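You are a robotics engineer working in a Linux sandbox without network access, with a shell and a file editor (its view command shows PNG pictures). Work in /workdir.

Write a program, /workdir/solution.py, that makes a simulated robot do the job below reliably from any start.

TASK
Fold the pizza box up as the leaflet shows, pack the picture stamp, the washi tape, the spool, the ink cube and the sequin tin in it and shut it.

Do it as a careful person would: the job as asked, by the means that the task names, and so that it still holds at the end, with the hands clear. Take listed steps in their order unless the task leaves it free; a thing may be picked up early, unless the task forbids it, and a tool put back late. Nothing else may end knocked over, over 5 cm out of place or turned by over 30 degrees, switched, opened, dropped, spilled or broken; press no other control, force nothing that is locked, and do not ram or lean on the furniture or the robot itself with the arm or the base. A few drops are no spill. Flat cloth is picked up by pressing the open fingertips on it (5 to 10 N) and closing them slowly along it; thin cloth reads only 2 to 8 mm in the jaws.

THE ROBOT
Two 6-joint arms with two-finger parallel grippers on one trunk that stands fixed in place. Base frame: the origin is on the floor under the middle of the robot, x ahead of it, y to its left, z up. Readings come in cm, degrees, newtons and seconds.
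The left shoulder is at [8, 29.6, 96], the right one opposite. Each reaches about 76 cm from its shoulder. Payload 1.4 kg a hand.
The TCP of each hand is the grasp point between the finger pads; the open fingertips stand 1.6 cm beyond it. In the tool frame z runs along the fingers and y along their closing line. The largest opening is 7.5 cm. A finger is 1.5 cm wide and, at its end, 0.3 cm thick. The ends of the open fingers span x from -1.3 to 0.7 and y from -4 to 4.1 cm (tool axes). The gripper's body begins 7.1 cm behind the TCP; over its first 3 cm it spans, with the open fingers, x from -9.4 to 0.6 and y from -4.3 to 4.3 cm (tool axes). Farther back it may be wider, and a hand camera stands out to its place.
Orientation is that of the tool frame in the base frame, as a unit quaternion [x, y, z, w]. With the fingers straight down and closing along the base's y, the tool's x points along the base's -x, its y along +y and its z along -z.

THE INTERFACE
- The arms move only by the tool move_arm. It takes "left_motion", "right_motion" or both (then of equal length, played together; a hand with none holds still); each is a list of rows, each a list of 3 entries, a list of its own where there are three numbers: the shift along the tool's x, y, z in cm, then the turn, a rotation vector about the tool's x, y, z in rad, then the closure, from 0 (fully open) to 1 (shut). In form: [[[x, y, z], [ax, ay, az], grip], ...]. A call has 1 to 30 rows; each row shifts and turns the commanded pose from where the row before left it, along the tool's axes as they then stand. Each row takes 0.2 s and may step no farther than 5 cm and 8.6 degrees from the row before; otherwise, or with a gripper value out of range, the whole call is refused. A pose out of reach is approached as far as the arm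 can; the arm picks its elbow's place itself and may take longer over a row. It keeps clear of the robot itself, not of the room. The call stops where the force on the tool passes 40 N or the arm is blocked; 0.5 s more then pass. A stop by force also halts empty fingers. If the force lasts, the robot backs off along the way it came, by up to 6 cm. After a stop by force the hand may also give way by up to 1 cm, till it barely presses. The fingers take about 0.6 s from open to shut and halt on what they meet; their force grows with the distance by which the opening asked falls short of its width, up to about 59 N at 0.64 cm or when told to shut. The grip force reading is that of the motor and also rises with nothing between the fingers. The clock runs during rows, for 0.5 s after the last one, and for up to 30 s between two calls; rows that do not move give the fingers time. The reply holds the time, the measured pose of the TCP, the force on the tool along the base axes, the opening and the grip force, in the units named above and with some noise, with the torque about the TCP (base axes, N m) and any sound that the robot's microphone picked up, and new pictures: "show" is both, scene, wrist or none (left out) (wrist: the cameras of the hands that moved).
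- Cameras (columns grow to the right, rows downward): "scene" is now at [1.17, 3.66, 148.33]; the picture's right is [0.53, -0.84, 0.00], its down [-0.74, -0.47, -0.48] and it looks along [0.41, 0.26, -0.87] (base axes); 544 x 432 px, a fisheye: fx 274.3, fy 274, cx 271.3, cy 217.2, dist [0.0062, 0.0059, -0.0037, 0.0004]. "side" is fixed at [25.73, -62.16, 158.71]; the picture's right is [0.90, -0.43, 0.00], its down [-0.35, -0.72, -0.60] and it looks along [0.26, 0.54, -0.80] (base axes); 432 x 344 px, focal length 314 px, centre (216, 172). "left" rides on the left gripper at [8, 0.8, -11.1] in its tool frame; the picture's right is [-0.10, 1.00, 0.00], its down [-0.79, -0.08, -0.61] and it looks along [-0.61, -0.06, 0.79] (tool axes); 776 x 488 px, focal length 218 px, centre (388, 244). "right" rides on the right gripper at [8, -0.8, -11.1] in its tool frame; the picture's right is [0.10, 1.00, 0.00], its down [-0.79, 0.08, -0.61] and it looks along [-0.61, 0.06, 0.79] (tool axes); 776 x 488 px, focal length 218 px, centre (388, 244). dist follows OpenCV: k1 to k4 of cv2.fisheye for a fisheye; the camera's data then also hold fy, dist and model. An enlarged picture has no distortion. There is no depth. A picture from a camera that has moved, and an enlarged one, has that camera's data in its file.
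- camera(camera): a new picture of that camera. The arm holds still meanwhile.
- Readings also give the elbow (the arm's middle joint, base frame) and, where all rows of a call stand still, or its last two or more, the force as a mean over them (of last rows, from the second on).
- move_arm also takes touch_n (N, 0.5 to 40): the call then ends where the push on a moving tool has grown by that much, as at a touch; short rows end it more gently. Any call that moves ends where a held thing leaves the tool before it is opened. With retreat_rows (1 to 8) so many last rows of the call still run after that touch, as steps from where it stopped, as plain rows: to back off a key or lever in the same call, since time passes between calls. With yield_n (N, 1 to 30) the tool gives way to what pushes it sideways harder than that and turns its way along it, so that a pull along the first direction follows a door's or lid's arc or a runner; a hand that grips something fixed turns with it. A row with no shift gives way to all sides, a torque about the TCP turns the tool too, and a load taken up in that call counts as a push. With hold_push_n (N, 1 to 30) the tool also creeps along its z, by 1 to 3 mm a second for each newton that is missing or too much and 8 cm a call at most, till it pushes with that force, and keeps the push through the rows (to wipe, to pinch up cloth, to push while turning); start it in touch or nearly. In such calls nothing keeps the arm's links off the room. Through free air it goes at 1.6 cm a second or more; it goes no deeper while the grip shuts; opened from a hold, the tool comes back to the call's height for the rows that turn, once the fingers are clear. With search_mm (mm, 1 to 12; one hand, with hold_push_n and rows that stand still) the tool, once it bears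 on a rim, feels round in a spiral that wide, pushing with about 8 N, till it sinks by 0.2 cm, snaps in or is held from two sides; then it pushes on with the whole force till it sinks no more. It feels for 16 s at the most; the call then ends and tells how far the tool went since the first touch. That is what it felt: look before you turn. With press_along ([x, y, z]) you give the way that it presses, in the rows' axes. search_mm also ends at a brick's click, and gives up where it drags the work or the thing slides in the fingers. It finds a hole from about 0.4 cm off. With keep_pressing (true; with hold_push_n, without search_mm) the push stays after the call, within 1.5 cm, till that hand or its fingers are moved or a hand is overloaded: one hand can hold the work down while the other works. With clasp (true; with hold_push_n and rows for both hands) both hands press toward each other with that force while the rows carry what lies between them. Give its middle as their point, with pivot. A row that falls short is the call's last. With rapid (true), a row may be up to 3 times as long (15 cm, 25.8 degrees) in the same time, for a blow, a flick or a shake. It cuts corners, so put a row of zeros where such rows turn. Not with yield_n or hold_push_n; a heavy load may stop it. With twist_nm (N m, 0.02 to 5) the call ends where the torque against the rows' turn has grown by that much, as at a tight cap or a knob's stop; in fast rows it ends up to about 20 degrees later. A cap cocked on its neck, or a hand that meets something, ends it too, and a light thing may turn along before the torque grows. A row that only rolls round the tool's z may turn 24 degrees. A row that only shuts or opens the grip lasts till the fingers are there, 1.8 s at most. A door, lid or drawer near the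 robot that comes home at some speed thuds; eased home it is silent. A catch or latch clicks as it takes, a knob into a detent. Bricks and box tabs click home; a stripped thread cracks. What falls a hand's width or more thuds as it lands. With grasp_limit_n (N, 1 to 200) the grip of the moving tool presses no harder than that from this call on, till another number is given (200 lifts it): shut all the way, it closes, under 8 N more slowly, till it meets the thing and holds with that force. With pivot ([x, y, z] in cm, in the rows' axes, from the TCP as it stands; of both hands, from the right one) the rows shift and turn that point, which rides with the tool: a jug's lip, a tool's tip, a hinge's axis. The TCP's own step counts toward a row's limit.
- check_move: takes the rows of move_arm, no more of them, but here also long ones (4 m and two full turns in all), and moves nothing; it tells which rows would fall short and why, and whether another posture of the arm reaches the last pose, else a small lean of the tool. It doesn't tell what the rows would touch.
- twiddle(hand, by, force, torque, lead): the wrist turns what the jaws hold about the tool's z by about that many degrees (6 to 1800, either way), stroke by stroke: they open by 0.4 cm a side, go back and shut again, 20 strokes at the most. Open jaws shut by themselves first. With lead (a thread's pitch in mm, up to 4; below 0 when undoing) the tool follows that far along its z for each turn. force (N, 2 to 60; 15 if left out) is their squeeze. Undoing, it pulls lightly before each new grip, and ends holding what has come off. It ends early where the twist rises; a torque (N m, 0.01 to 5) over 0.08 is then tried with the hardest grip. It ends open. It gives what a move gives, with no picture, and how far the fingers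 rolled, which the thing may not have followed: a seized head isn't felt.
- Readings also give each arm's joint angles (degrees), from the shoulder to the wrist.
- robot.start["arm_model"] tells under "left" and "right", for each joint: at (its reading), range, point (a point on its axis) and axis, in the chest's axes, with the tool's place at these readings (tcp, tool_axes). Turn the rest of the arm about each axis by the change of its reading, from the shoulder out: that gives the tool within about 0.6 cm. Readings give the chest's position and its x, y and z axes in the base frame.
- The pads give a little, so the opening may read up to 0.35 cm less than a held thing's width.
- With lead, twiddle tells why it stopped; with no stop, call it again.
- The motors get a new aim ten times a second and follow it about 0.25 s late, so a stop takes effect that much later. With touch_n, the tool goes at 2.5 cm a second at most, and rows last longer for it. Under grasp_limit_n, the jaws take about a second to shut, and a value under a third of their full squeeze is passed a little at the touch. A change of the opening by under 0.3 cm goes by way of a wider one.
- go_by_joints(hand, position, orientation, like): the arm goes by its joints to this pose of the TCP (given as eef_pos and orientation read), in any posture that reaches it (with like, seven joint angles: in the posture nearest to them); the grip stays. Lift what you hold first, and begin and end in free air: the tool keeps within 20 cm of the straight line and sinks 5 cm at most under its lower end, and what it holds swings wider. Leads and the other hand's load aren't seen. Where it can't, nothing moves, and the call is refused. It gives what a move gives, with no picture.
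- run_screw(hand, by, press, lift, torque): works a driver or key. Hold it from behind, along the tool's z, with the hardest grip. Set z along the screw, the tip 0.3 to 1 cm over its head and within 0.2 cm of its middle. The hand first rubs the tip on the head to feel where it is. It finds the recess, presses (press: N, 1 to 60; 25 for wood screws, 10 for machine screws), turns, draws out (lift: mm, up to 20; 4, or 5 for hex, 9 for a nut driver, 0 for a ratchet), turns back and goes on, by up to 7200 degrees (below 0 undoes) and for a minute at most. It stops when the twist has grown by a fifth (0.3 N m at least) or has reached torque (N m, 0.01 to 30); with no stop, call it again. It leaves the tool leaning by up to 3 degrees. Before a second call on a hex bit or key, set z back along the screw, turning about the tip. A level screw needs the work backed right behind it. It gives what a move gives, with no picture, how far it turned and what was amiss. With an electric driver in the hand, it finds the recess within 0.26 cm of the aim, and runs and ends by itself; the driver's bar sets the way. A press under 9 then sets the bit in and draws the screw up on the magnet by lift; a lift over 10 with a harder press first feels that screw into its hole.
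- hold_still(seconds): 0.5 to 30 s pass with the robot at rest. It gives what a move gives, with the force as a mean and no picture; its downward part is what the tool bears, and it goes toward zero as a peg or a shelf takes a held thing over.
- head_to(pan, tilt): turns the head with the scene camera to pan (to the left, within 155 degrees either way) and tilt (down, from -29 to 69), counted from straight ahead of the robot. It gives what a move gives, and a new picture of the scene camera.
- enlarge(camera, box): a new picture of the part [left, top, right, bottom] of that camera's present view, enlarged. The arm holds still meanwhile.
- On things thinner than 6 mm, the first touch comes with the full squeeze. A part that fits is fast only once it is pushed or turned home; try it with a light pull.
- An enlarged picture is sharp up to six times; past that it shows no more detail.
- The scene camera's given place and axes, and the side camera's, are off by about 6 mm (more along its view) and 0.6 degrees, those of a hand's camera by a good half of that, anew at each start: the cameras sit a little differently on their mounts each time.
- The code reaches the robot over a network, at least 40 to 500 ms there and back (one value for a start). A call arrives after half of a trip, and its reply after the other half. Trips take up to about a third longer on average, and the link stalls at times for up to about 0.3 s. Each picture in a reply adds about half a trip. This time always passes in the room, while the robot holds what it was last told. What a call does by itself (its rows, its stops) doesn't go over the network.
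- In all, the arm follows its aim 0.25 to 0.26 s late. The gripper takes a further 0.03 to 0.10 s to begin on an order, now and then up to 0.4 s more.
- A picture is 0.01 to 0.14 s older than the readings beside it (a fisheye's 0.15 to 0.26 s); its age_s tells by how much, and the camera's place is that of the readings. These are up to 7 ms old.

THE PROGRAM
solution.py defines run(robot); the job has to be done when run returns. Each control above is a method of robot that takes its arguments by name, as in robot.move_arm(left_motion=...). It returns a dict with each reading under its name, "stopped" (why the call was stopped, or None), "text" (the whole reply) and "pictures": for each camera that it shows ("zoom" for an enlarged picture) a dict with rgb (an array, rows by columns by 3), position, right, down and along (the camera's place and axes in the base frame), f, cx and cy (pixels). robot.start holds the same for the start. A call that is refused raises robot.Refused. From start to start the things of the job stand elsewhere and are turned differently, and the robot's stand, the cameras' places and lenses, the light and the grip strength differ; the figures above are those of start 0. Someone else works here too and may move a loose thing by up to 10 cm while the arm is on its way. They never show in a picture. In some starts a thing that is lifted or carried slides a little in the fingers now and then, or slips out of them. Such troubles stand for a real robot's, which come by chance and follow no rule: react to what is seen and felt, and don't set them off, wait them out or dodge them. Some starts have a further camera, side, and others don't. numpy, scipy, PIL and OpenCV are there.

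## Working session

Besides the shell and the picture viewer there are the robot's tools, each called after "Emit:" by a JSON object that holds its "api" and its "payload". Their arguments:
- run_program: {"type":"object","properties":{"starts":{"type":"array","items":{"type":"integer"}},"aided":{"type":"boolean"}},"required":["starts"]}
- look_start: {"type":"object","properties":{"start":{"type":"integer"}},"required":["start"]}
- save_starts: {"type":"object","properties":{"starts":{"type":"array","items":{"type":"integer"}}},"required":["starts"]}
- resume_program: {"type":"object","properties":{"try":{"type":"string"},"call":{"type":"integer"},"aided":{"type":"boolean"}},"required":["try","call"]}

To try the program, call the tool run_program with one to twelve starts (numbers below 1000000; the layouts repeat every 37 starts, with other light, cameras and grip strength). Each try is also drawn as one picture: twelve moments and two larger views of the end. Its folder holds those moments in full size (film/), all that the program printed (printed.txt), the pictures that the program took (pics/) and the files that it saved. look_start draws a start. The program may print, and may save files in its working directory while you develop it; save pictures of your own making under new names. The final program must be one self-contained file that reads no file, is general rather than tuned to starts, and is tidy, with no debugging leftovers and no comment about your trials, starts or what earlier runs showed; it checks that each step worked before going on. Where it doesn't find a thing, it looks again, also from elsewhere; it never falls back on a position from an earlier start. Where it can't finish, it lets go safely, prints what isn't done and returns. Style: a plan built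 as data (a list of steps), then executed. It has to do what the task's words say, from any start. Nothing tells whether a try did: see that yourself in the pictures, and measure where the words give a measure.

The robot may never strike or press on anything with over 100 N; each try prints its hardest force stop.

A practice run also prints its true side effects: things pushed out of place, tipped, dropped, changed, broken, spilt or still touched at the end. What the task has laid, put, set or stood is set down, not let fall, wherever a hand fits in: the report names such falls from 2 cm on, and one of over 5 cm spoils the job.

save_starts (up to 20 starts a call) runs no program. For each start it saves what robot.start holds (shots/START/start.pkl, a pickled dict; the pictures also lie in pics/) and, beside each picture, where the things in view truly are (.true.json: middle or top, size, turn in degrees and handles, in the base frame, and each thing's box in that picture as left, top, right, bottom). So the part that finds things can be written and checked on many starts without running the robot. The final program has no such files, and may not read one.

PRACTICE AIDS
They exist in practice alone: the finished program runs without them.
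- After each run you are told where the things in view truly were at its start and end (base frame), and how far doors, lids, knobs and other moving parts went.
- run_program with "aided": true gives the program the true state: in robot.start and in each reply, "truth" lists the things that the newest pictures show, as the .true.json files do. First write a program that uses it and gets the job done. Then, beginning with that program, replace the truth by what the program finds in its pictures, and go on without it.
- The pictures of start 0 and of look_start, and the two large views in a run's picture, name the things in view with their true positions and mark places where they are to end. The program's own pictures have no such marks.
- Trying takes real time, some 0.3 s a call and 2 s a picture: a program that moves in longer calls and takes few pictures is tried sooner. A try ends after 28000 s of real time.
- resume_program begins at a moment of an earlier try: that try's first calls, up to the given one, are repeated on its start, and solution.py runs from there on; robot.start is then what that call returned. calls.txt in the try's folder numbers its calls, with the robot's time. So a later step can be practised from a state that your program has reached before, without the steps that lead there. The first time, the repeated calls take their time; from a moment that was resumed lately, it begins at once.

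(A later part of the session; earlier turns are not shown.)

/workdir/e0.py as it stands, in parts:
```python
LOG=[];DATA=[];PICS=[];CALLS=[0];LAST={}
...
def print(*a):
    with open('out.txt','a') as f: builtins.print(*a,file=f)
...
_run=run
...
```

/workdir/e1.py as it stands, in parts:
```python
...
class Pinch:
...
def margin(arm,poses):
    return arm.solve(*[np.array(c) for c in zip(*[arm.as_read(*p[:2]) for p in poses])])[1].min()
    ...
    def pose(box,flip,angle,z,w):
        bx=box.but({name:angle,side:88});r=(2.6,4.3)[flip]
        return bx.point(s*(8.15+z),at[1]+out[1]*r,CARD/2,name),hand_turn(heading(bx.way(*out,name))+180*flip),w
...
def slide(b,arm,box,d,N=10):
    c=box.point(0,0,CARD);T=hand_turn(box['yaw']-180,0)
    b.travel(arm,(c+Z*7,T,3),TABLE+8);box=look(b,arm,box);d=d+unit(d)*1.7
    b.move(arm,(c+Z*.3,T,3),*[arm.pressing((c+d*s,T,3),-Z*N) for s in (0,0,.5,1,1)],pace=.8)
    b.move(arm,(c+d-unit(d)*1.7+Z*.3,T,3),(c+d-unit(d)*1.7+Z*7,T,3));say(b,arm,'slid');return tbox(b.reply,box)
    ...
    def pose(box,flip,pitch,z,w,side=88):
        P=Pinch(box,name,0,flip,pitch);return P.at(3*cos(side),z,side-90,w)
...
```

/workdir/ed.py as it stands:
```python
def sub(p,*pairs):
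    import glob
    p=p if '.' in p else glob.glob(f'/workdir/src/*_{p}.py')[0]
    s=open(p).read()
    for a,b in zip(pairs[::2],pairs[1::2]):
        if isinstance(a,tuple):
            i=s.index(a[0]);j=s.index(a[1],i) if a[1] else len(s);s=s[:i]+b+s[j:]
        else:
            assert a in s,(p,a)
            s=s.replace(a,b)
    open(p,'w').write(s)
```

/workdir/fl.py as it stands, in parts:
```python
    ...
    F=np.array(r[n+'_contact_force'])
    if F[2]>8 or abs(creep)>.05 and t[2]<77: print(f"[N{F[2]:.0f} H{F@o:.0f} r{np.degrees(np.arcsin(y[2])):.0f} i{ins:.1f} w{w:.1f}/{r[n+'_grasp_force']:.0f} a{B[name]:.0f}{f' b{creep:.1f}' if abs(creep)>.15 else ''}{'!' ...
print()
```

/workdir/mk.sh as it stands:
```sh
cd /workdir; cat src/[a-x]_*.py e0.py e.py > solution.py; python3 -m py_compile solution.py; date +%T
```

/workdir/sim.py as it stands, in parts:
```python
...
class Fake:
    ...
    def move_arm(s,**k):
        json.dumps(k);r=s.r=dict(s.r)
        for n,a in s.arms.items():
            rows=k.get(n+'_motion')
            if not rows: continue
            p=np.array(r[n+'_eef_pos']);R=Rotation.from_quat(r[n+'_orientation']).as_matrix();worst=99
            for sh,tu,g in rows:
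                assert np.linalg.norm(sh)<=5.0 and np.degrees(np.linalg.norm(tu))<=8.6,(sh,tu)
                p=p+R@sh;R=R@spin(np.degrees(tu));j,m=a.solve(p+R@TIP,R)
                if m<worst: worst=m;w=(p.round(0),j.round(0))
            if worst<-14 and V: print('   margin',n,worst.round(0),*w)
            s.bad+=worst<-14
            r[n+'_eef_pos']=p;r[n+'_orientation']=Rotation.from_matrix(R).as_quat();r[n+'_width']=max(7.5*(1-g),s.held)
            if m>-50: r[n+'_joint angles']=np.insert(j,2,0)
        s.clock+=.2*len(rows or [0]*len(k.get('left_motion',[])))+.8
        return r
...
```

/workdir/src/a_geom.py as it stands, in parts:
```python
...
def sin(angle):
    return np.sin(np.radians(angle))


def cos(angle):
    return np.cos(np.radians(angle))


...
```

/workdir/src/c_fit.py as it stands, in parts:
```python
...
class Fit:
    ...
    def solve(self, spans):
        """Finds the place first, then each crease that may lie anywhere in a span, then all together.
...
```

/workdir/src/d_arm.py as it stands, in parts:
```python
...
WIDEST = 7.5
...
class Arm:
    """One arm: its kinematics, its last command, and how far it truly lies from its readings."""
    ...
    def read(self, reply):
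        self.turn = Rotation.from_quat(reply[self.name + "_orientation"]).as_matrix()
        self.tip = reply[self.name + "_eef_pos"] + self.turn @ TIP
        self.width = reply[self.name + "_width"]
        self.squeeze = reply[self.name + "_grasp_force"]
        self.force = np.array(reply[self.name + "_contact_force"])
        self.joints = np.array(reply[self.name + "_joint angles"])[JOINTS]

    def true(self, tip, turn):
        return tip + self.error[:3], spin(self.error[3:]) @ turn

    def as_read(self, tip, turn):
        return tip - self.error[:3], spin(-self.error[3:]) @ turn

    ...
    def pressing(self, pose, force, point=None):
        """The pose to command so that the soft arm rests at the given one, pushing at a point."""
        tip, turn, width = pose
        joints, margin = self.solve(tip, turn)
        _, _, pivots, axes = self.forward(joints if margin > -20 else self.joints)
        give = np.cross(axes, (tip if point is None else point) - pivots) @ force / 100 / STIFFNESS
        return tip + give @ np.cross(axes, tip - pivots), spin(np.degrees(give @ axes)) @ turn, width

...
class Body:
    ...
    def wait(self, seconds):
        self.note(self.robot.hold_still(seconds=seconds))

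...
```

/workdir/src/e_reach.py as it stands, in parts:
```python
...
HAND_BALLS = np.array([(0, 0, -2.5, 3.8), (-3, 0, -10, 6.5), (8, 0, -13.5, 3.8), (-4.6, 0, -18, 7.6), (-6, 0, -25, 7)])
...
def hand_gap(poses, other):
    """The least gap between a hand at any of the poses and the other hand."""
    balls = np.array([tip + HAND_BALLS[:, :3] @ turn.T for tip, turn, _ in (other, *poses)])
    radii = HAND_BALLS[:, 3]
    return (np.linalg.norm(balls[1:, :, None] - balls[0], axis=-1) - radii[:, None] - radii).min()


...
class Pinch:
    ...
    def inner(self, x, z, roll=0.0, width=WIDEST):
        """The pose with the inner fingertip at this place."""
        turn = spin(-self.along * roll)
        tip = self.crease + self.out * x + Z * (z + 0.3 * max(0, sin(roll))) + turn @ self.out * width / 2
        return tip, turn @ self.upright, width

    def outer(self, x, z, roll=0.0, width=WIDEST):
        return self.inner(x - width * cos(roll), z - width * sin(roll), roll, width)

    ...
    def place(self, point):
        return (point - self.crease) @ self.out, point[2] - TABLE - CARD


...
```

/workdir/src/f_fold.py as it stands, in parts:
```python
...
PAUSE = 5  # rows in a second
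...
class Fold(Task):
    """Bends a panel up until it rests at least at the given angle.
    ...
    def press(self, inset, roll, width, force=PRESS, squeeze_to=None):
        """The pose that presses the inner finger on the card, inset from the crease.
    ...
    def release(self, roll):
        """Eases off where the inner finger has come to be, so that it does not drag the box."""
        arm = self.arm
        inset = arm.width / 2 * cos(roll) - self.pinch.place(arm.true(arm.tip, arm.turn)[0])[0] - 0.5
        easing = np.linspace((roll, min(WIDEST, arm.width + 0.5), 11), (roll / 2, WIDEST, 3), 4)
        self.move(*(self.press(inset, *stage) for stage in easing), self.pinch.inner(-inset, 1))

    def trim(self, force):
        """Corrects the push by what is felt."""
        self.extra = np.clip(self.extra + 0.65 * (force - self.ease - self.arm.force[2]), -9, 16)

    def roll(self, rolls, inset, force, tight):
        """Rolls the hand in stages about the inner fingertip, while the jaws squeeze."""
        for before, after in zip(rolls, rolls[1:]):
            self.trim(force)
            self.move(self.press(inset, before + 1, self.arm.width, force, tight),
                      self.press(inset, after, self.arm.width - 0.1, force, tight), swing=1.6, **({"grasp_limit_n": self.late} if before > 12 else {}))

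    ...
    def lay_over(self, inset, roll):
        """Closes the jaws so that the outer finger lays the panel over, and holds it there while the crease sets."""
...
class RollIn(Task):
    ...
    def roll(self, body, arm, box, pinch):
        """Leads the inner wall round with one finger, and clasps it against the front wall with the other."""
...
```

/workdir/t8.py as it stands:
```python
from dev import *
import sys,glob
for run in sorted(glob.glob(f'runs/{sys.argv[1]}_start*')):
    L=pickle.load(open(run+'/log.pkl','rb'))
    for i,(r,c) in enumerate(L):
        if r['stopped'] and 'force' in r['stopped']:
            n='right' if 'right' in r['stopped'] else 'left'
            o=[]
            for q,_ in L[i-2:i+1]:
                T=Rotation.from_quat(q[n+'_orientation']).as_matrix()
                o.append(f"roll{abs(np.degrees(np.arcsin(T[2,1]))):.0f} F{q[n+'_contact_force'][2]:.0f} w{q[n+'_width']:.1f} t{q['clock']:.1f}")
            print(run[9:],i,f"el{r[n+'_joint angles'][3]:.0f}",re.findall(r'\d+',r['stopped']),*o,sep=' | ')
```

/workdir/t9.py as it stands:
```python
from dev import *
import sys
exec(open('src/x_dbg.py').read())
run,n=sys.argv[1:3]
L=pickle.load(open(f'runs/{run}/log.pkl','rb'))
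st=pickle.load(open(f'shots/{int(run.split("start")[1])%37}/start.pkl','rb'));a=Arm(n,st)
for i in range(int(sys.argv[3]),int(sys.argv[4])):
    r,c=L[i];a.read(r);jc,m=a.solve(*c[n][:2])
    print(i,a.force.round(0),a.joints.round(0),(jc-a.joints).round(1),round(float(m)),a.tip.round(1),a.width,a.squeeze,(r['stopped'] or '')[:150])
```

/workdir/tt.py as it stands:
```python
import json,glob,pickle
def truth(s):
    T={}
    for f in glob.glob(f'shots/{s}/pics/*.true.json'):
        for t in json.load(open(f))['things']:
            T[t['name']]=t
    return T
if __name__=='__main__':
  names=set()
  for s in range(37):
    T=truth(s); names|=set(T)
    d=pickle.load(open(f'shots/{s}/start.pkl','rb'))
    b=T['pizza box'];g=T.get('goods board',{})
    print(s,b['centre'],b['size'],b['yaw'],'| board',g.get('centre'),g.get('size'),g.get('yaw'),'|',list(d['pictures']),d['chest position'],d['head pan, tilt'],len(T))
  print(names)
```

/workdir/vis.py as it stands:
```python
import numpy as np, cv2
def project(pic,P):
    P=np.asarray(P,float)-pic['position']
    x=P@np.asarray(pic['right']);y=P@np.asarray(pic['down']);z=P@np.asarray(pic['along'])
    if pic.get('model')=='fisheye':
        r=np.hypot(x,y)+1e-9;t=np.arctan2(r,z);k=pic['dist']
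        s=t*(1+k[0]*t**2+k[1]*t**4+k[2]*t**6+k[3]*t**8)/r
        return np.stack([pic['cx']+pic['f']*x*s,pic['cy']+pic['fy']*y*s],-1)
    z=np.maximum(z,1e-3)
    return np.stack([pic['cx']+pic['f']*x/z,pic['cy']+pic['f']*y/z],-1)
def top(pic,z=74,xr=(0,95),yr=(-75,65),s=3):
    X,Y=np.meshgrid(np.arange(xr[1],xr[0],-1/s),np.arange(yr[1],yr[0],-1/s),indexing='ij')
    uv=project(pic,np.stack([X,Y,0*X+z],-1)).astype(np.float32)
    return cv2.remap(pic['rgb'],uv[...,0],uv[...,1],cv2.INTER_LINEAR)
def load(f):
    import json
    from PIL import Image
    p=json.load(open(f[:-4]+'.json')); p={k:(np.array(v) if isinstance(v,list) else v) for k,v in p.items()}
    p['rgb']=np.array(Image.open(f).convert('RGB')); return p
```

```bash
cd /workdir && sed -i 's/if F\[2\]>8 or abs(creep)>.05 and t\[2\]<77:/if t[2]<76.5:/; s/ i{ins:.1f} w{w/ i{ins:.1f}{f" z{(t+y*w\/2)[2]-74:.1f}" if B[name]<3 else ""} w{w/' fl.py; sed -i "s/{f\" z{(t+y\*w\/2)\[2\]-74:.1f}\" if B\[name\]<3 else \"\"}/{' z%.1f'%((t+y*w\/2)[2]-74) if B[name]<3 else ''}/" fl.py; python3 fl.py 097_start34 right 188 221 "right wing"; python3 fl.py 097_start9 right 203 234 "right wing"; python3 fl.py 096_start34 right 372 402 "right wing"; python3 fl.py 097_start5 right 11 32 "right side"
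```

```text
188 el102: [N1 H2 r-8 i2.5 z1.4 w7.5/0 a1][N1 H1 r-8 i4.0 z0.1 w7.5/0 a0 b0.2][N28 H-6 r-0 i3.4 z-0.2 w7.4/0 a-0 b0.2][N21 H-2 r0 i2.5 z-0.1 w6.1/6 a-0 b0.2][N23 H1 r4 i2.5 z0.2 w3.8/0 a0 b0.2][N29 H10 r12 i2.8 z0.8 w3.6/0 a0 b0.2][N31 H8 r18 i2.8 z1.3 w3.6/0 a0 b0.2][N27 H10 r24 i2.9 z1.9 w3.6/0 a0 b0.2][N-2 H-3 r0 i2.4 z1.4 w7.5/0 a0 b0.2]
199 el106: 
200 el106: [N2 H-1 r-8 i2.5 z1.5 w7.5/0 a0][N-0 H2 r-8 i4.3 z0.1 w7.5/0 a0][N26 H-6 r-0 i3.6 z-0.1 w7.4/0 a-0][N26 H-1 r-0 i2.9 z-0.1 w6.4/8 a-0][N18 H1 r4 i3.0 z0.5 w4.8/0 a0][N26 H9 r11 i3.2 z0.9 w3.7/0 a0][N30 H13 r18 i3.4 z1.4 w3.6/0 a0][N30 H10 r24 i3.4 z1.9 w3.6/0 a0][N-1 H-2 r0 i3.0 z1.4 w7.5/0 a0]
211 el105: [N2 H-0 r-8 i2.6 z1.5 w7.5/0 a0][N0 H2 r-8 i3.3 z0.2 w7.5/0 a0 b1.1][N28 H4 r-1 i2.5 z-0.3 w7.5/0 a0 b1.1][N24 H2 r-2 i2.7 z-0.3 w7.0/15 a0 b1.1][N24 H7 r5 i2.8 w7.0/16 a12 b1.1][N23 H4 r11 i2.9 w6.9/15 a22 b1.1][N29 H6 r17 i2.9 w6.7/15 a33 b1.1][N29 H6 r23 i2.9 w6.5/12 a42 b1.1][N-2 H-2 r0 i2.4 w7.4/0 a17 b1.1]

203 el108: [N-1 H-3 r-8 i2.4 z1.7 w7.5/0 a0][N16 H7 r-4 i2.7 z0.6 w7.5/0 a0][N16 H12 r-3 i2.9 z0.6 w7.5/0 a0][N13 H11 r-3 i3.2 z0.6 w7.5/0 a0 b0.5][N19 H3 r-2 i2.8 z0.5 w7.5/0 a0 b0.5!][N0 H-1 r-2 i2.8 z0.8 w7.5/0 a0 b0.5]
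212 el105: [N-2 H-4 r-8 i2.4 z1.7 w7.5/0 a0][N14 H7 r-4 i2.7 z0.7 w7.5/0 a0][N10 H9 r-3 i3.0 z0.7 w7.5/0 a0][N12 H10 r-3 i2.8 z0.7 w7.5/0 a0 b0.8][N33 H2 r-0 i1.7 z-0.2 w7.5/0 a0 b0.7][N17 H0 r-2 i2.4 z0.6 w7.0/0 a0 b0.6!][N0 H-2 r-2 i2.7 z0.8 w7.5/0 a0 b0.7]
222 el104: [N-3 H-4 r-8 i2.4 z1.6 w7.5/0 a0][N14 H7 r-4 i2.7 z0.8 w7.5/0 a0][N16 H11 r-2 i2.8 z0.7 w7.5/0 a0][N14 H9 r-2 i2.8 z0.7 w7.5/0 a0 b0.9][N30 H-2 r-1 i1.8 z-0.1 w7.5/0 a0 b0.9][N28 H2 r-1 i1.8 z-0.0 w6.9/14 a0 b0.8][N19 H6 r4 i2.4 w6.8/14 a10 b0.8][N15 H7 r10 i2.3 w6.4/10 a20 b0.8][N17 H6 r16 i1.8 w5.8/10 a29 b0.8][N16 H0 r23 i1.1 w4.4/0 a13 b1.3][N-4 H-6 r1 i0.5 w7.5/0 a13 b1.3]
[N1 H-1 r-7 i2.8 z1.6 w7.5/0 a0][N1 H2 r-8 i4.4 z0.1 w7.5/0 a0][N28 H-5 r0 i3.5 z-0.2 w7.5/0 a-0][N28 H-2 r1 i1.3 z-0.2 w3.9/9 a0][N21 H3 r7 i1.5 z0.5 w3.8/0 a0][N23 H2 r12 i1.6 z1.0 w3.7/0 a0][N27 H1 r20 i1.6 z1.6 w3.7/0 a0][N28 H-1 r27 i1.7 z2.2 w3.7/0 a0][N-3 H-3 r0 i2.5 z1.4 w7.4/0 a0]
382 el112: [N1 H-1 r-8 i2.5 z1.7 w7.4/0 a0][N0 H2 r-8 i4.1 z0.2 w7.4/0 a0][N27 H-6 r0 i3.0 z-0.2 w7.3/0 a-0][N27 H0 r1 i1.1 z-0.2 w3.9/9 a0][N19 H3 r7 i1.3 z0.5 w3.7/0 a0][N26 H3 r13 i1.3 z1.0 w3.7/0 a0][N28 H1 r20 i1.4 z1.6 w3.7/0 a0][N27 H1 r26 i1.5 z2.1 w3.6/0 a0][N-3 H-3 r0 i2.3 z1.4 w7.5/0 a0]
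393 el111: [N23 H4 r1 i2.1 z0.0 w6.4/0 a0][N17 H-3 r7 i2.0 z0.6 w4.5/0 a0][N24 H2 r17 i2.1 z1.4 w3.9/0 a0][N24 H1 r25 i2.2 z2.1 w3.8/0 a0][N26 H-1 r32 i2.3 z2.7 w3.8/0 a0][N25 H-1 r32 i2.3 z2.7 w3.8/0 a0][N-1 H-4 r0 i2.9 z1.5 w7.5/0 a0]

11 el106: [N-2 H-5 r-8 i1.8 z1.6 w7.5/0 a0][N2 H6 r-8 i2.3 z0.3 w7.5/0 a-0 b1.1][N5 H-1 r-2 i1.8 z0.1 w7.5/0 a0 b1.3!][N-2 H-3 r-0 i1.1 z0.8 w7.5/0 a0 b1.2]
18 el106: 
19 el106: [N-2 H-5 r-8 i1.6 z1.6 w7.5/0 a0][N1 H3 r-8 i3.2 z0.4 w7.5/0 a-0][N29 H-4 r0 i2.4 z-0.5 w7.5/0 a-0][N26 H0 r0 i1.7 z-0.3 w6.1/6 a-0][N21 H3 r4 i1.9 z0.5 w4.6/0 a0][N24 H5 r11 i2.1 z1.2 w4.6/0 a0][N21 H7 r17 i2.2 z1.7 w4.6/0 a0][N24 H6 r23 i2.2 z2.1 w4.5/0 a0][N-2 H-4 r1 i1.6 z1.6 w7.4/0 a0]
30 el106: [N-0 H-1 r-8 i1.7 z1.5 w7.4/0 a0]
```

```bash
cd /workdir
cat > p.py <<'EOF'
from ed import sub
sub('fold', ('    def press(self, inset', '    def release('), '''    def press(self, inset, roll, width, force=PRESS, squeeze_to=None, draw=0.0):
        """The pose that presses the inner finger on the card, inset from the crease.

        A share of the force draws inward, as far as the arm reaches, or that finger would slide to the crease.
        """
        tip, turn, _ = self.pinch.inner(-inset, 0, roll, width)
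        force *= 1 + (self.extra - self.ease) / self.PRESS
        poses = [self.arm.pressing((tip, turn, squeeze_to or width), -force * (Z + share * self.pinch.out),
                                   self.pinch.crease - self.pinch.out * inset) for share in np.linspace(draw, 0, 6)]
        return next((pose for pose in poses if self.arm.margin(pose) > -6), poses[-1])

''',
('    def roll(self, rolls', '    def lay_over('), '''    def roll(self, rolls, inset, height, force, tight):
        """Rolls the hand in stages about the inner fingertip. The jaws follow the edge, a little too tight for it."""
        def span(roll):
            return inset * cos(roll) + self.depth * cos(self.steepness(inset, height, roll))

        arm = self.arm
        for before, after in zip(rolls, rolls[1:]):
            self.trim(force)
            width, asked = arm.width + span(after) - span(before), arm.command[2]
            change = width - tight - asked
            asked += 0 if -0.12 < change < 0.32 else -0.32 if abs(change) < 0.32 else change
            self.move(self.press(inset + 0.4, after, width, force, asked, np.interp(after, (0, 15), (0.1, 0.33))),
                      swing=1.6, pace=0.4, grasp_limit_n=max(9, 50 * tight - before / 2))

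    def steepness(self, inset, height, roll):
        """The angle between the panel and the jaws' line, with its edge this high on the outer finger."""
        return np.degrees(np.arcsin(min(1, (height + inset * sin(roll)) / self.depth)))

    def bite(self):
        """Feels for the table beside the flat panel, butts the outer finger against the edge, squeezes and rolls."""
        arm, pinch, move, depth = self.arm, self.pinch, self.move, self.depth

        def finger():
            return pinch.place(arm.true(arm.tip, arm.turn)[0])[0] + WIDEST / 2 * cos(8)

        move(pinch.outer(depth + 0.6, 1, -8))
        free, aim = arm.force[2], depth - 1.1
        for low in np.arange(0.1, -1.2, -0.2):
            move(pinch.outer(depth + 0.6, low, -8), pace=0.3)
            if arm.force[2] > free + 3:
                break
        move(pinch.outer(aim, low, -8), pace=0.7)
        for _ in range(2):
            if finger() > depth - 0.15:
                aim -= finger() - depth + 0.5
                move(pinch.outer(aim, low, -8))
        inset = WIDEST - 0.1 - finger()
        move(self.press(inset, -4, WIDEST, 16), swing=2)
        self.trim(16)
        move(self.press(inset, -3, WIDEST, 27), pace=0.2)
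        move(*[self.press(inset, -3, WIDEST, 27, 5.9, 0.1)] * PAUSE, grasp_limit_n=18)
        if arm.width < 6.1:
            return 0, 0
        self.roll((-3, 4, 10, 16, 22), inset - (WIDEST - arm.width) / 2 - 0.3, 0.1, 26, 0.4)
        return 22, 32

    def lift(self, x, z):
        """Takes the raised edge at (x, z) on the outer finger and rolls it up, or over once it will slide."""
        arm, pinch, move = self.arm, self.pinch, self.move
        inset = min(self.depth + 0.5, WIDEST - 0.55 - x)
        move(pinch.inner(-inset, 1), pinch.inner(-inset, 0.3), self.press(inset, 0, WIDEST, 14))
        self.trim(14)
        if self.steepness(inset, z, 0) > 48:
            move(self.press(inset, 0, WIDEST), self.press(inset, 12, WIDEST), swing=3, grasp_limit_n=14)
            self.trim(self.PRESS)
            return self.lay_over(inset, 20)
        move(self.press(inset, 0, WIDEST), *[self.press(inset, 0, 6.8, squeeze_to=6.4, draw=0.1)] * PAUSE, grasp_limit_n=12)
        self.roll((0, 7, 15, 23, 30), inset + arm.width - 6.7, z, self.PRESS, 0.24)
        self.body.wait(3)
        if self.steepness(inset, z, 30) > 52:
            return self.lay_over(inset, 22)
        return 30, 30 + self.steepness(inset, z, 20)

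''',
'move(self.press(inset, roll, arm.width, squeeze_to=opening), swing=5)', 'move(self.press(inset, roll, arm.width, squeeze_to=opening, draw=0.3), swing=5)',
'self.press(inset + lead, r, w + 0.4, squeeze_to=w)', 'laying(r, w)',
'self.press(inset + lead, last, width + 0.4, squeeze_to=min(width, opening))', 'laying(last, min(width, opening))',
'radius, lead = min(2.6, 0.55 * inset), 0.3', 'radius = min(2.6, 0.55 * inset)',
'''        arm, move = self.arm, self.move
        opening =''', '''        def laying(roll, width):
            return self.press(inset + 0.3, roll, width + 0.4, squeeze_to=width, draw=0.4)

        arm, move = self.arm, self.move
        opening =''',
'pinch.inner(-2, 0, 33, 6)', 'pinch.inner(-3.5, 0, 36, 6)', 'pinch.inner(-5, 0, 24, 3)', 'pinch.inner(-6, 0, 31, 3)')
sub('arm', '''    def forearm(self''', '''    def margin(self, pose):
        return self.solve(*self.as_read(*pose[:2]))[1]

    def forearm(self''', 'self.solve(*self.as_read(tip, turn))[1] > 1', 'self.margin((tip, turn)) > 1')
sub('pack', 'min(arm.solve(*arm.as_read(*pose[:2]))[1] for pose in poses)', 'min(map(arm.margin, poses))')
EOF
python3 p.py; cat t7.py; cat > e.py <<'EOF'
_fa=Fold.attempt
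def fa(s,job,arm,key):
    n=len(LOG);_fa(s,job,arm,key);print('V',s.name,0,0,arm.name,n,len(LOG))
Fold.attempt=fa
_mp=make_plan
def make_plan(): p=_mp();return [p[0],p[5],p[6]]
def main(robot): _run(robot)
EOF
sh mk.sh; python3 sim.py 23 17
```

```text
from dev import *
import dev,sys
exec('def tboard'+open('e0_old.py').read().split('def tboard')[1].split('def calib')[0])
def probe(s,box,room,task):
    st=pickle.load(open(f'shots/{s}/start.pkl','rb'));arms=[Arm(a,st) for a in('left','right')]
    o=placed(box,(0,0,0));here=place_of(box);print(s,here.round(),vars(room),room.box_room(o,here[None]))
    moves=np.array(list(product(range(-22,23,2),range(-36,37,3),range(-110,111,10))),float)
    P=here+moves[room.box_room(o,here+moves)>1.5];print(len(P),P.min(0).round(),P.max(0).round())
    W=task.ways(o);res={}
    for m,arm,way,rest in room.options(arms,W,P):
        k=(arm.name,way.key)
        if m.max()>res.get(k,(-99,))[0]: res[k]=(float(m.max().round(1)),int((m>.5).sum()),P[m.argmax()].round().tolist(),rest and rest.key[1:])
    for k in res: print('  ',k,res[k])
    print('   alone',{(a.name[0],w.key):(float(m.max().round()),P[m.argmax()].round().tolist(),len(w.rests or [])) for a in arms for w in W for m in [room.reach(a,w.poses,P)] if m.max()>-5})
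    r=room.better_place(arms,box,[W],None,[]);print(r and (r[0].name,r[1].key,r[2]))
if __name__=='__main__':
    d=pickle.load(open('runs/093_start10/data.pkl','rb'))[-1];room=Room(0,0,0);vars(room).update(d['room']);print({k:round(v) for k,v in d['box'].items()})
    probe(10,Box(d['box']),room,RollIn())
    box=flat_box(35.6,-17.5,177).but(LOCKED).but({'back':14,'flap':65,'left wing':93,'right wing':93,'left back ear':91,'right back ear':91})
    probe(34,box,Room(18,53,tboard(truth(34))),ShutLid())
01:59:46
23 cpu 2 clock 412 bad 0   the right side did not come right in 1
17 cpu 4 clock 406 bad 1 rp  the left side did not come right in 18
```

```bash
cd /workdir && sed -i "s/r\[n+'_width'\]=max(7.5\*(1-g),s.held)/r[n+'_width']=max(7.5*(1-g),s.held,6.9*(k.get('grasp_limit_n')==18))/" sim.py; grep -A40 'done: crease' runs/096_start9/out.txt | cut -c1-200
```

```text
done: crease the sides
 L43 c330/269 t677 r m0.9 Lside 91
 L44 c336/274 t694 r m0.9 Rbear 76
 L45 c342/279 t713 r m0.9 y -26 Rbear 94
 L46 c344/280 t718 r m0.7 Lside 88
 L47 c350/285 t736 r m1.0 Lbear 76
 L48 c356/290 t755 r m1.0 Rbear 91 Lbear 91
 L49 c360/293 t760 l m1.0 Lfear -14
 L51 c370/301 t787 r m0.9 yaw 169 Lfear 76
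 L52 c376/306 t806 r m0.9 Lfear 89
shift right ('right side', 0, 1, 0, 0) [ 45. -26. 169.] [ 43. -29. 199.]
 L54 c387/315 t829 l m0.9 x 43 y -28 yaw 198
 L55 c391/318 t841 r m0.9 Lside 91
 L56 c397/323 t858 r m0.9 Rfear 76
  !! 324 stopped in row 3 (right hand): the force on the tool passed  []
  )) 328 thud, thud
 L57 c404/329 t877 r m0.6 x 25 y -30 yaw 178 Rfear 88 Lside 96
done: turn the ears in
shift right ('left side', -3, -1, 0, 0) [ 25. -30. 178.] [ 43. -15. 178.]
 L58 c407/331 t890 r m0.4 
  !! 332 None ['right hand out of reach, approached as far as the arm can: row 10 (row 10: joint']
  !! 333 None ['right hand out of reach, approached as far as the arm can: row 2 (row 2: joint 4']
stopped, as the right arm could not get to its place; not done: raise the front wall, roll the inner wall into its slots, stand the wings up, stand the flap up, pack the goods, raise the back wall, sh
```

```bash
cd /workdir && python3 t9.py 096_start9 right 317 329 | cut -c1-130; python3 t9.py 096_start9 left 315 329| cut -c1-130; python3 bx.py 096_start9 317 329 "right front ear" "right side"
```

```text
317 [ 1. -0. -1.] [ 27.   6. 133.  36.  88. -76.] [ 0.4  0.2 -0.7  0.6  0.5  0.7] 16 [ 31.3 -21.4  81.9] 4.43 0.0 
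318 [-1. -1. -0.] [ 28.  18. 135.  24.  87. -75.] [ 0.3  0.2 -0.8  1.   0.3  0.5] 14 [ 31.6 -20.3  76.5] 0.2 54.2 
319 [4. 1. 7.] [  4.  26. 122.  29.  87.  33.] [ 12.8   1.7  -3.7   2.    0.4 -47.7] 29 [ 34.6 -24.4  76.6] 0.2 53.8 
320 [ 2.  1. -0.] [ 17.  27. 119.  30.  87. -15.] [ 0.4  0.1 -0.6  0.8  0.3  0.1] 29 [ 34.4 -21.6  76.5] 0.2 53.9 
321 [ 0. -0. -3.] [ 17.  20. 116.  42.  87. -15.] [ 0.3  0.2 -0.8  0.4  0.2  0.5] 33 [ 34.2 -21.7  81.5] 2.53 0.1 
322 [-2. -2. -2.] [ 18.  23. 110.  44.  87. -14.] [ 0.3  0.6 -1.2  0.9  0.6  0.6] 39 [ 36.1 -20.4  82.2] 4.4 0.0 
323 [5. 2. 1.] [ 18.  27. 112.  38.  86. -15.] [ 0.3  3.7  0.8 -4.   0.6  0.3] 35 [ 36.3 -20.3  79.4] 4.42 0.0 stopped in row 3 (r
324 [ 2. -0. 25.] [ -2.  24. 121.  32.  80.  46.] [ 16.3   6.4  -9.    2.7   6.7 -51. ] 36 [ 36.2 -24.6  78.4] 0.32 54.5 
325 [ 1. -3. 25.] [ 14.  30. 111.  39.  91.  -4.] [ 0.2  1.1  0.6 -3.8 -4.6 -0.7] 36 [ 36.4 -23.   78.1] 0.39 54.3 
326 [-0. -0. -2.] [ 15.  25. 108.  45.  87.  -5.] [-0.2  0.2 -0.6  0.3 -0.6 -0.2] 40 [ 36.6 -21.4  81.9] 2.49 0.1 
327 [ 0.  0. -3.] [ 15.  25. 108.  44.  87.  -5.] [-0.2  0.2 -0.6  0.4 -0.6 -0.2] 40 [ 36.6 -21.4  81.9] 2.49 0.1 
328 [ 0.  0. -2.] [ 15.  25. 108.  45.  87.  -5.] [-0.1  0.2 -0.6  0.3 -0.4 -0.1] 40 [ 36.6 -21.4  81.9] 4.35 0.0 
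315 [-6.  7. 16.] [ 43.  50.  93.   0.  72. -19.] [-0.1  1.2  0.2  3.   1.3 -0.1] 55 [42.2 -9.7 74.2] 2.1 0.1 
316 [-3.  3. 14.] [ 43.  50.  93.   0.  72. -19.] [-0.   1.2  0.2  3.   1.3 -0.1] 55 [42.2 -9.6 74.3] 2.02 0.1 
317 [-3.  4. 15.] [ 43.  50.  93.   0.  72. -19.] [ 0.  -0.  -0.   0.1 -0.  -0. ] 55 [42.2 -9.6 74.3] 2.02 0.0 
318 [-3.  4. 14.] [ 43.  50.  93.   0.  71. -19.] [ 0.  -0.  -0.   0.1  0.1 -0. ] 55 [42.2 -9.7 74.3] 2.02 0.2 
319 [-2.  3. 14.] [ 43.  50.  93.  -0.  71. -19.] [ 0.  -0.  -0.   0.2  0.1 -0. ] 55 [42.3 -9.7 74.3] 2.02 0.1 
320 [-3.  4. 15.] [ 43.  50.  93.  -0.  71. -19.] [ 0.  -0.  -0.   0.2  0.1 -0. ] 55 [42.3 -9.7 74.3] 2.02 0.0 
321 [-3.  3. 15.] [ 43.  50.  93.  -0.  71. -19.] [ 0.  -0.  -0.   0.2  0.1 -0. ] 55 [42.3 -9.7 74.3] 2.02 0.1 
322 [-5.  5. 14.] [ 43.  50.  93.  -0.  71. -19.] [-0.1 -0.   0.1  0.2  0.1 -0. ] 55 [42.2 -9.7 74.3] 2.02 0.0 
323 [-1.  2.  2.] [ 43.  50.  93.  -0.  71. -19.] [ 0.   0.2  0.1  0.5  0.5 -0.1] 55 [42.4 -9.9 74.6] 2.06 0.0 stopped in row 3 (r
324 [-1.  1.  2.] [ 43.  50.  93.  -0.  71. -19.] [ 0.   0.1  0.1  0.6  0.5 -0. ] 55 [42.4 -9.9 74.6] 2.06 0.1 
325 [-1.  1.  2.] [ 43.  50.  93.  -0.  71. -19.] [ 0.   0.1  0.1  0.6  0.5 -0. ] 55 [42.3 -9.9 74.5] 2.06 0.0 
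326 [-2.  1.  1.] [ 43.  50.  93.  -0.  71. -19.] [ 0.   0.1  0.1  0.6  0.5 -0. ] 55 [42.3 -9.9 74.5] 2.06 0.0 
327 [-0.  1. -2.] [ 43.  49.  93.   0.  72. -19.] [-0.1 -0.2  0.   0.4  0.  -0.1] 55 [42.6 -9.9 75.2] 2.06 0.0 
328 [ 0.  0. -2.] [ 43.  49.  93.   0.  72. -19.] [-0.1 -0.2  0.   0.4  0.  -0.1] 55 [42.6 -9.9 75.2] 2.06 0.1 
33.0
317 l -5.7,-18.7,0.3 F 2,-4,15 w2.0/0 r 8.7,-11.3,7.3 F -1,1,-1 w4.4/0 | 43.0,-28.9,74.2,-161.0,0.0 -13.9 87.5 
318 r 7.9,-11.7,2.4 F 1,1,-0 w0.2/54 | 43.0,-28.9,74.2,-161.0,0.0 5.7 88.9 
319 r 6.3,-6.8,2.4 F -4,0,7 w0.2/54 | 42.8,-28.9,74.1,-162.0,0.0 136.5 90.2 
320 | 42.8,-28.9,74.2,-162.0,0.0 76.6 89.7 
321 r 5.9,-9.5,7.3 F -0,1,-3 w2.5/0 | 42.8,-28.9,74.2,-162.0,0.0 76.3 89.2 
322 r 3.7,-10.1,8.0 F 2,2,-2 w4.4/0 | 42.8,-28.9,74.2,-162.0,0.0 76.3 89.2 
323 r 3.5,-10.4,5.5 F -6,-1,1 w4.4/0 | 42.8,-29.0,74.2,-162.0,0.0 76.3 89.2 !
324 r 3.6,-9.1,4.5 F -2,-2,25 w0.3/54 | 33.1,-33.7,74.2,140.0,0.0 78.7 92.0 
325 | 34.1,-33.7,74.2,146.0,0.0 78.0 92.0 
326 r 11.9,-12.1,8.0 F -1,0,-2 w2.5/0 | 23.3,-31.8,40.7,84.0,78.0 74.2 88.7 
327 l 31.6,36.7,1.2 F 1,1,-2 w2.1/0 | 43.0,-58.0,0.2,41.0,0.0 None None 
328 r 19.3,31.9,8.0 F 0,0,-2 w4.3/0 | 43.0,-58.0,0.2,41.0,0.0 None None 
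```

```bash
cd /workdir && cat dv.py; python3 dv.py 096_start9 0 55 56 57
```

```text
from dev import *
import sys
D=pickle.load(open(f'runs/{sys.argv[1]}/data.pkl','rb'));ims=[]
for i in map(int,sys.argv[3:]):
    d=D[i];pic=dict(d['pic'],rgb=cv2.imdecode(d['pic']['rgb'],1))
    im=draw(Box(d['box']),shifted(pic,d['tip'],d['error'])) if sys.argv[2]=='1' else pic['rgb']
    ims.append(im[0:330,130:650])
show(ims,2)
```

View /workdir/pics/m.png

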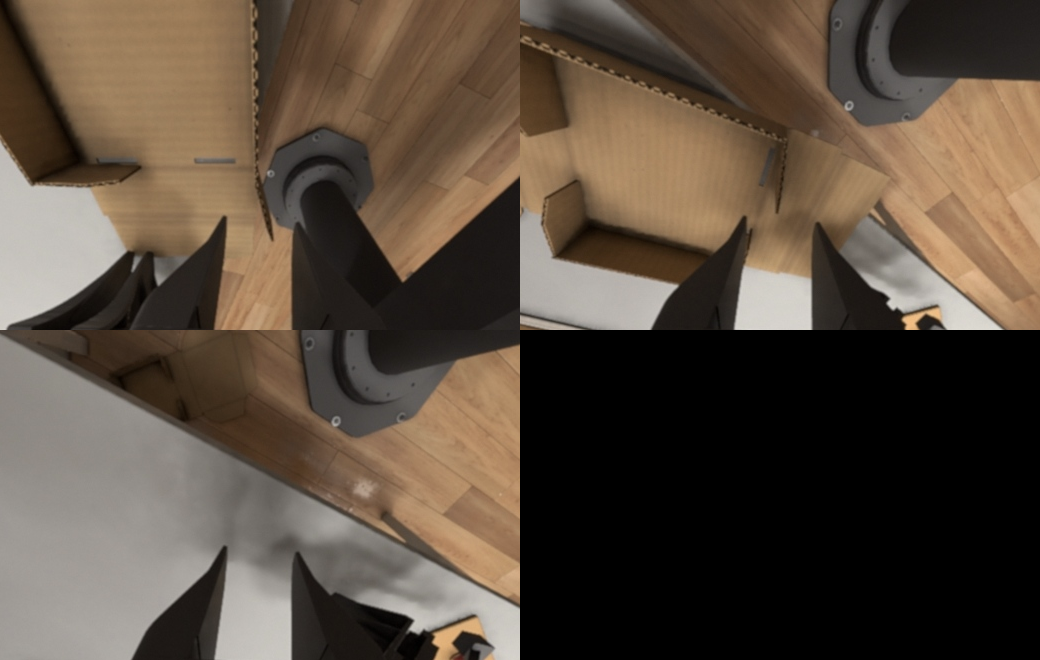

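```bash
cd /workdir && cat > t14.py <<'EOF'
from dev import *
import sys
def hg(run,idx):
    L=pickle.load(open(f'runs/{run}/log.pkl','rb'));D=pickle.load(open(f'runs/{run}/data.pkl','rb'))
    st=pickle.load(open('shots/9/start.pkl','rb'));A=[Arm(a,st) for a in('left','right')]
    for i in idx:
        r,c=L[i];d=[d for d in D if d['call']<=i][-1]
        for a in A: a.read(r);a.error=d['both'][a.name]
        P=[(*a.true(a.tip,a.turn),a.width) for a in A]
        balls=[p[0]+HAND_BALLS[:,:3]@p[1].T for p in P];g=np.linalg.norm(balls[0][:,None]-balls[1],axis=-1)-HAND_BALLS[:,3]-HAND_BALLS[:,3:]
        fa=[a.forearm(*p[:2]) for a,p in zip(A,P)]
        print(i,g.min().round(1),np.unravel_index(g.argmin(),g.shape),[(np.linalg.norm(fa[k][:,None]-balls[1-k],axis=-1)-5-HAND_BALLS[:,3]).min().round(1) for k in(0,1)],'Rcam in L',((balls[1][2]-P[0][0])@P[0][1]).round(1),str(r['stopped'])[:300])
if __name__=='__main__': hg(sys.argv[1],map(int,sys.argv[2:]))
EOF
python3 t14.py 096_start9 322 323; python3 t8.py 096; grep -h '!!' runs/096_*/out.txt | grep -v 'force on' | cut -c1-130 | awk '{$2="";print}' | sed 's/row [0-9]*/row/g' | sort | uniq -c
```

```text
322 2.8 (np.int64(1), np.int64(1)) [np.float64(8.1), np.float64(10.8)] Rcam in L [-21.5 -17.2  -8.3] None
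323 1.9 (np.int64(1), np.int64(1)) [np.float64(8.3), np.float64(9.7)] Rcam in L [-19.8 -17.2  -5.8] stopped in row 3 (right hand): the force on the tool passed its limit at 40 N (the readings are from after the stop) (hand on the other arm); the commanded pose is now the measured one
start10 | 57 | el58 | ['4', '41'] | roll17 F15 w5.0 t140.2 | roll26 F18 w4.5 t141.7 | roll32 F6 w4.4 t143.4
start10 | 70 | el57 | ['4', '40'] | roll16 F13 w4.5 t167.7 | roll27 F15 w4.6 t169.3 | roll31 F4 w4.6 t170.9
start16 | 101 | el67 | ['4', '40'] | roll11 F25 w7.1 t271.1 | roll19 F23 w6.7 t272.9 | roll25 F4 w5.6 t274.6
start16 | 126 | el95 | ['8', '40'] | roll1 F-1 w7.5 t327.2 | roll1 F1 w7.5 t329.0 | roll1 F4 w6.5 t331.4
start16 | 264 | el110 | ['4', '42'] | roll1 F-3 w2.5 t780.0 | roll1 F1 w4.4 t781.7 | roll0 F-14 w4.3 t785.1
start19 | 107 | el119 | ['1', '40'] | roll6 F2 w7.5 t256.7 | roll1 F26 w7.5 t258.5 | roll0 F11 w6.9 t259.5
start20 | 55 | el114 | ['5', '40'] | roll1 F24 w6.7 t132.1 | roll8 F22 w6.6 t133.6 | roll16 F5 w6.0 t135.4
start20 | 136 | el132 | ['6', '44'] | roll3 F20 w7.5 t311.2 | roll3 F14 w7.5 t312.1 | roll2 F19 w7.4 t314.2
start20 | 182 | el132 | ['1', '40'] | roll3 F12 w7.5 t394.1 | roll2 F28 w7.5 t396.0 | roll3 F12 w7.0 t397.0
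start20 | 328 | el110 | ['4', '46'] | roll0 F-3 w2.5 t780.5 | roll0 F1 w4.4 t781.9 | roll3 F8 w4.3 t784.8
start20 | 340 | el111 | ['3', '40'] | roll1 F-1 w7.5 t811.8 | roll1 F2 w4.4 t814.4 | roll1 F-2 w4.4 t816.1
start20 | 341 | el112 | ['3', '58'] | roll1 F2 w4.4 t814.4 | roll1 F-2 w4.4 t816.1 | roll8 F9 w0.0 t817.3
start23 | 100 | el121 | ['1', '40'] | roll6 F1 w7.5 t252.6 | roll2 F38 w7.5 t254.9 | roll0 F17 w7.3 t256.2
start34 | 130 | el142 | ['6', '40'] | roll19 F18 w5.9 t277.6 | roll26 F12 w5.3 t279.0 | roll29 F6 w6.1 t280.6
start6 | 17 | el120 | ['1', '40'] | roll5 F7 w7.5 t57.0 | roll3 F33 w7.5 t59.4 | roll4 F17 w7.2 t60.4
start6 | 79 | el48 | ['4', '40'] | roll16 F18 w4.5 t185.1 | roll26 F16 w4.4 t186.6 | roll32 F2 w4.4 t188.6
start6 | 93 | el47 | ['4', '40'] | roll13 F17 w4.0 t226.3 | roll22 F18 w4.0 t228.1 | roll29 F2 w3.9 t229.9
start6 | 170 | el99 | ['2', '40'] | roll2 F-2 w7.5 t407.2 | roll2 F24 w6.5 t410.0 | roll2 F5 w6.3 t411.0
start6 | 264 | el113 | ['4', '40'] | roll1 F-3 w2.5 t724.6 | roll1 F-0 w4.4 t726.3 | roll1 F-4 w4.3 t729.5
start9 | 64 | el126 | ['1', '40'] | roll17 F25 w6.0 t162.2 | roll26 F27 w5.2 t164.0 | roll27 F4 w4.7 t164.7
start9 | 80 | el131 | ['4', '40'] | roll12 F28 w7.4 t194.0 | roll20 F30 w7.0 t195.7 | roll25 F5 w5.2 t197.5
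start9 | 86 | el130 | ['2', '40'] | roll12 F30 w7.4 t205.7 | roll20 F29 w6.9 t207.4 | roll20 F9 w6.6 t208.3
start9 | 92 | el132 | ['2', '40'] | roll13 F29 w7.5 t216.2 | roll21 F29 w7.0 t217.8 | roll21 F9 w6.7 t218.8
start9 | 117 | el113 | ['7', '40'] | roll4 F17 w7.5 t288.8 | roll3 F15 w7.5 t289.7 | roll3 F20 w7.5 t292.3
start9 | 323 | el112 | ['3', '40'] | roll2 F-3 w2.5 t856.7 | roll2 F-2 w4.4 t858.3 | roll3 F1 w4.4 t861.2
      1 !!  None ['right hand out of reach, approached as far as the arm can: row (row: joint 4']
      1 !!  None ['right hand out of reach, approached as far as the arm can: row (row: joint']
     14 !!  None ['right hand out of reach, approached as far as the arm can: row (row: the arm']
      8 !!  stopped in row (left hand): the held thing left the tool; []
      4 !!  stopped in row (right hand): the held thing left the tool; []
```

```bash
cd /workdir && cat > t15.py <<'EOF'
from dev import *
import re,sys
from collections import Counter
C=Counter()
st=pickle.load(open('shots/9/start.pkl','rb'));A=[Arm(a,st) for a in('left','right')]
def cloud():
    P=[(x,y,z) for x in np.linspace(-9.4,.6,6) for y in np.linspace(-4.3,4.3,5) for z in(-8.7,-11.7)]
    M=[(-4.45+3*cos(a),3*sin(a),z) for a in range(0,360,45) for z in(-14,-17,-20,-24)]
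    K=[(x,y,z) for x in(4,7,10) for y in(-3,0,3) for z in(-12,-15.5)]
    return np.array(P+M+K)
CL=cloud()
for R in sorted(glob.glob('runs/09[1-9]_*')+glob.glob('runs/1*')):
    try: L=pickle.load(open(f'{R}/log.pkl','rb'));D=pickle.load(open(f'{R}/data.pkl','rb'))
    except Exception: continue
    for i,(r,c) in enumerate(L):
        if r['stopped']:
            k=re.findall(r'\) \((.*?)\)',r['stopped']);C[tuple(k)]+=1
            if k:
                d=[d for d in D if d['call']<=i][-1]
                for a in A: a.read(r);a.error=d['both'][a.name]
                P=[(*a.true(a.tip,a.turn),a.width) for a in A]
                c=[p[0]+CL@p[1].T for p in P];g=np.linalg.norm(c[0][:,None]-c[1],axis=-1);u,v=np.unravel_index(g.argmin(),g.shape)
                print(R[5:],i,k,round(hand_gap(P[:1],P[1]),1),g.min().round(1),CL[u].round(),CL[v].round(),[a.width for a in A])
print(C)
EOF
python3 t15.py
```

```text
093_start10 253 ['hand on the other arm'] 1.0 1.9 [ -9.   0. -12.] [-9.  4. -9.] [2.01, 4.3]
096_start20 328 ['hand on the other arm'] 1.9 1.7 [-9. -2. -9.] [-9.  4. -9.] [2.07, 4.28]
096_start20 340 ['hand on the other arm'] 1.8 1.5 [ -9.  -2. -12.] [-9.  4. -9.] [2.06, 4.38]
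096_start20 341 ['hand on the other arm'] 1.1 0.5 [ -9.  -4. -12.] [-9.  4. -9.] [2.04, 0.0]
096_start6 264 ['hand on the other arm'] 1.8 1.6 [-9. -2. -9.] [-9.  4. -9.] [1.98, 4.33]
096_start9 323 ['hand on the other arm'] 1.9 1.5 [-9. -2. -9.] [-9.  4. -9.] [2.06, 4.42]
Counter({(): 107, ('hand on the other arm',): 6})
```

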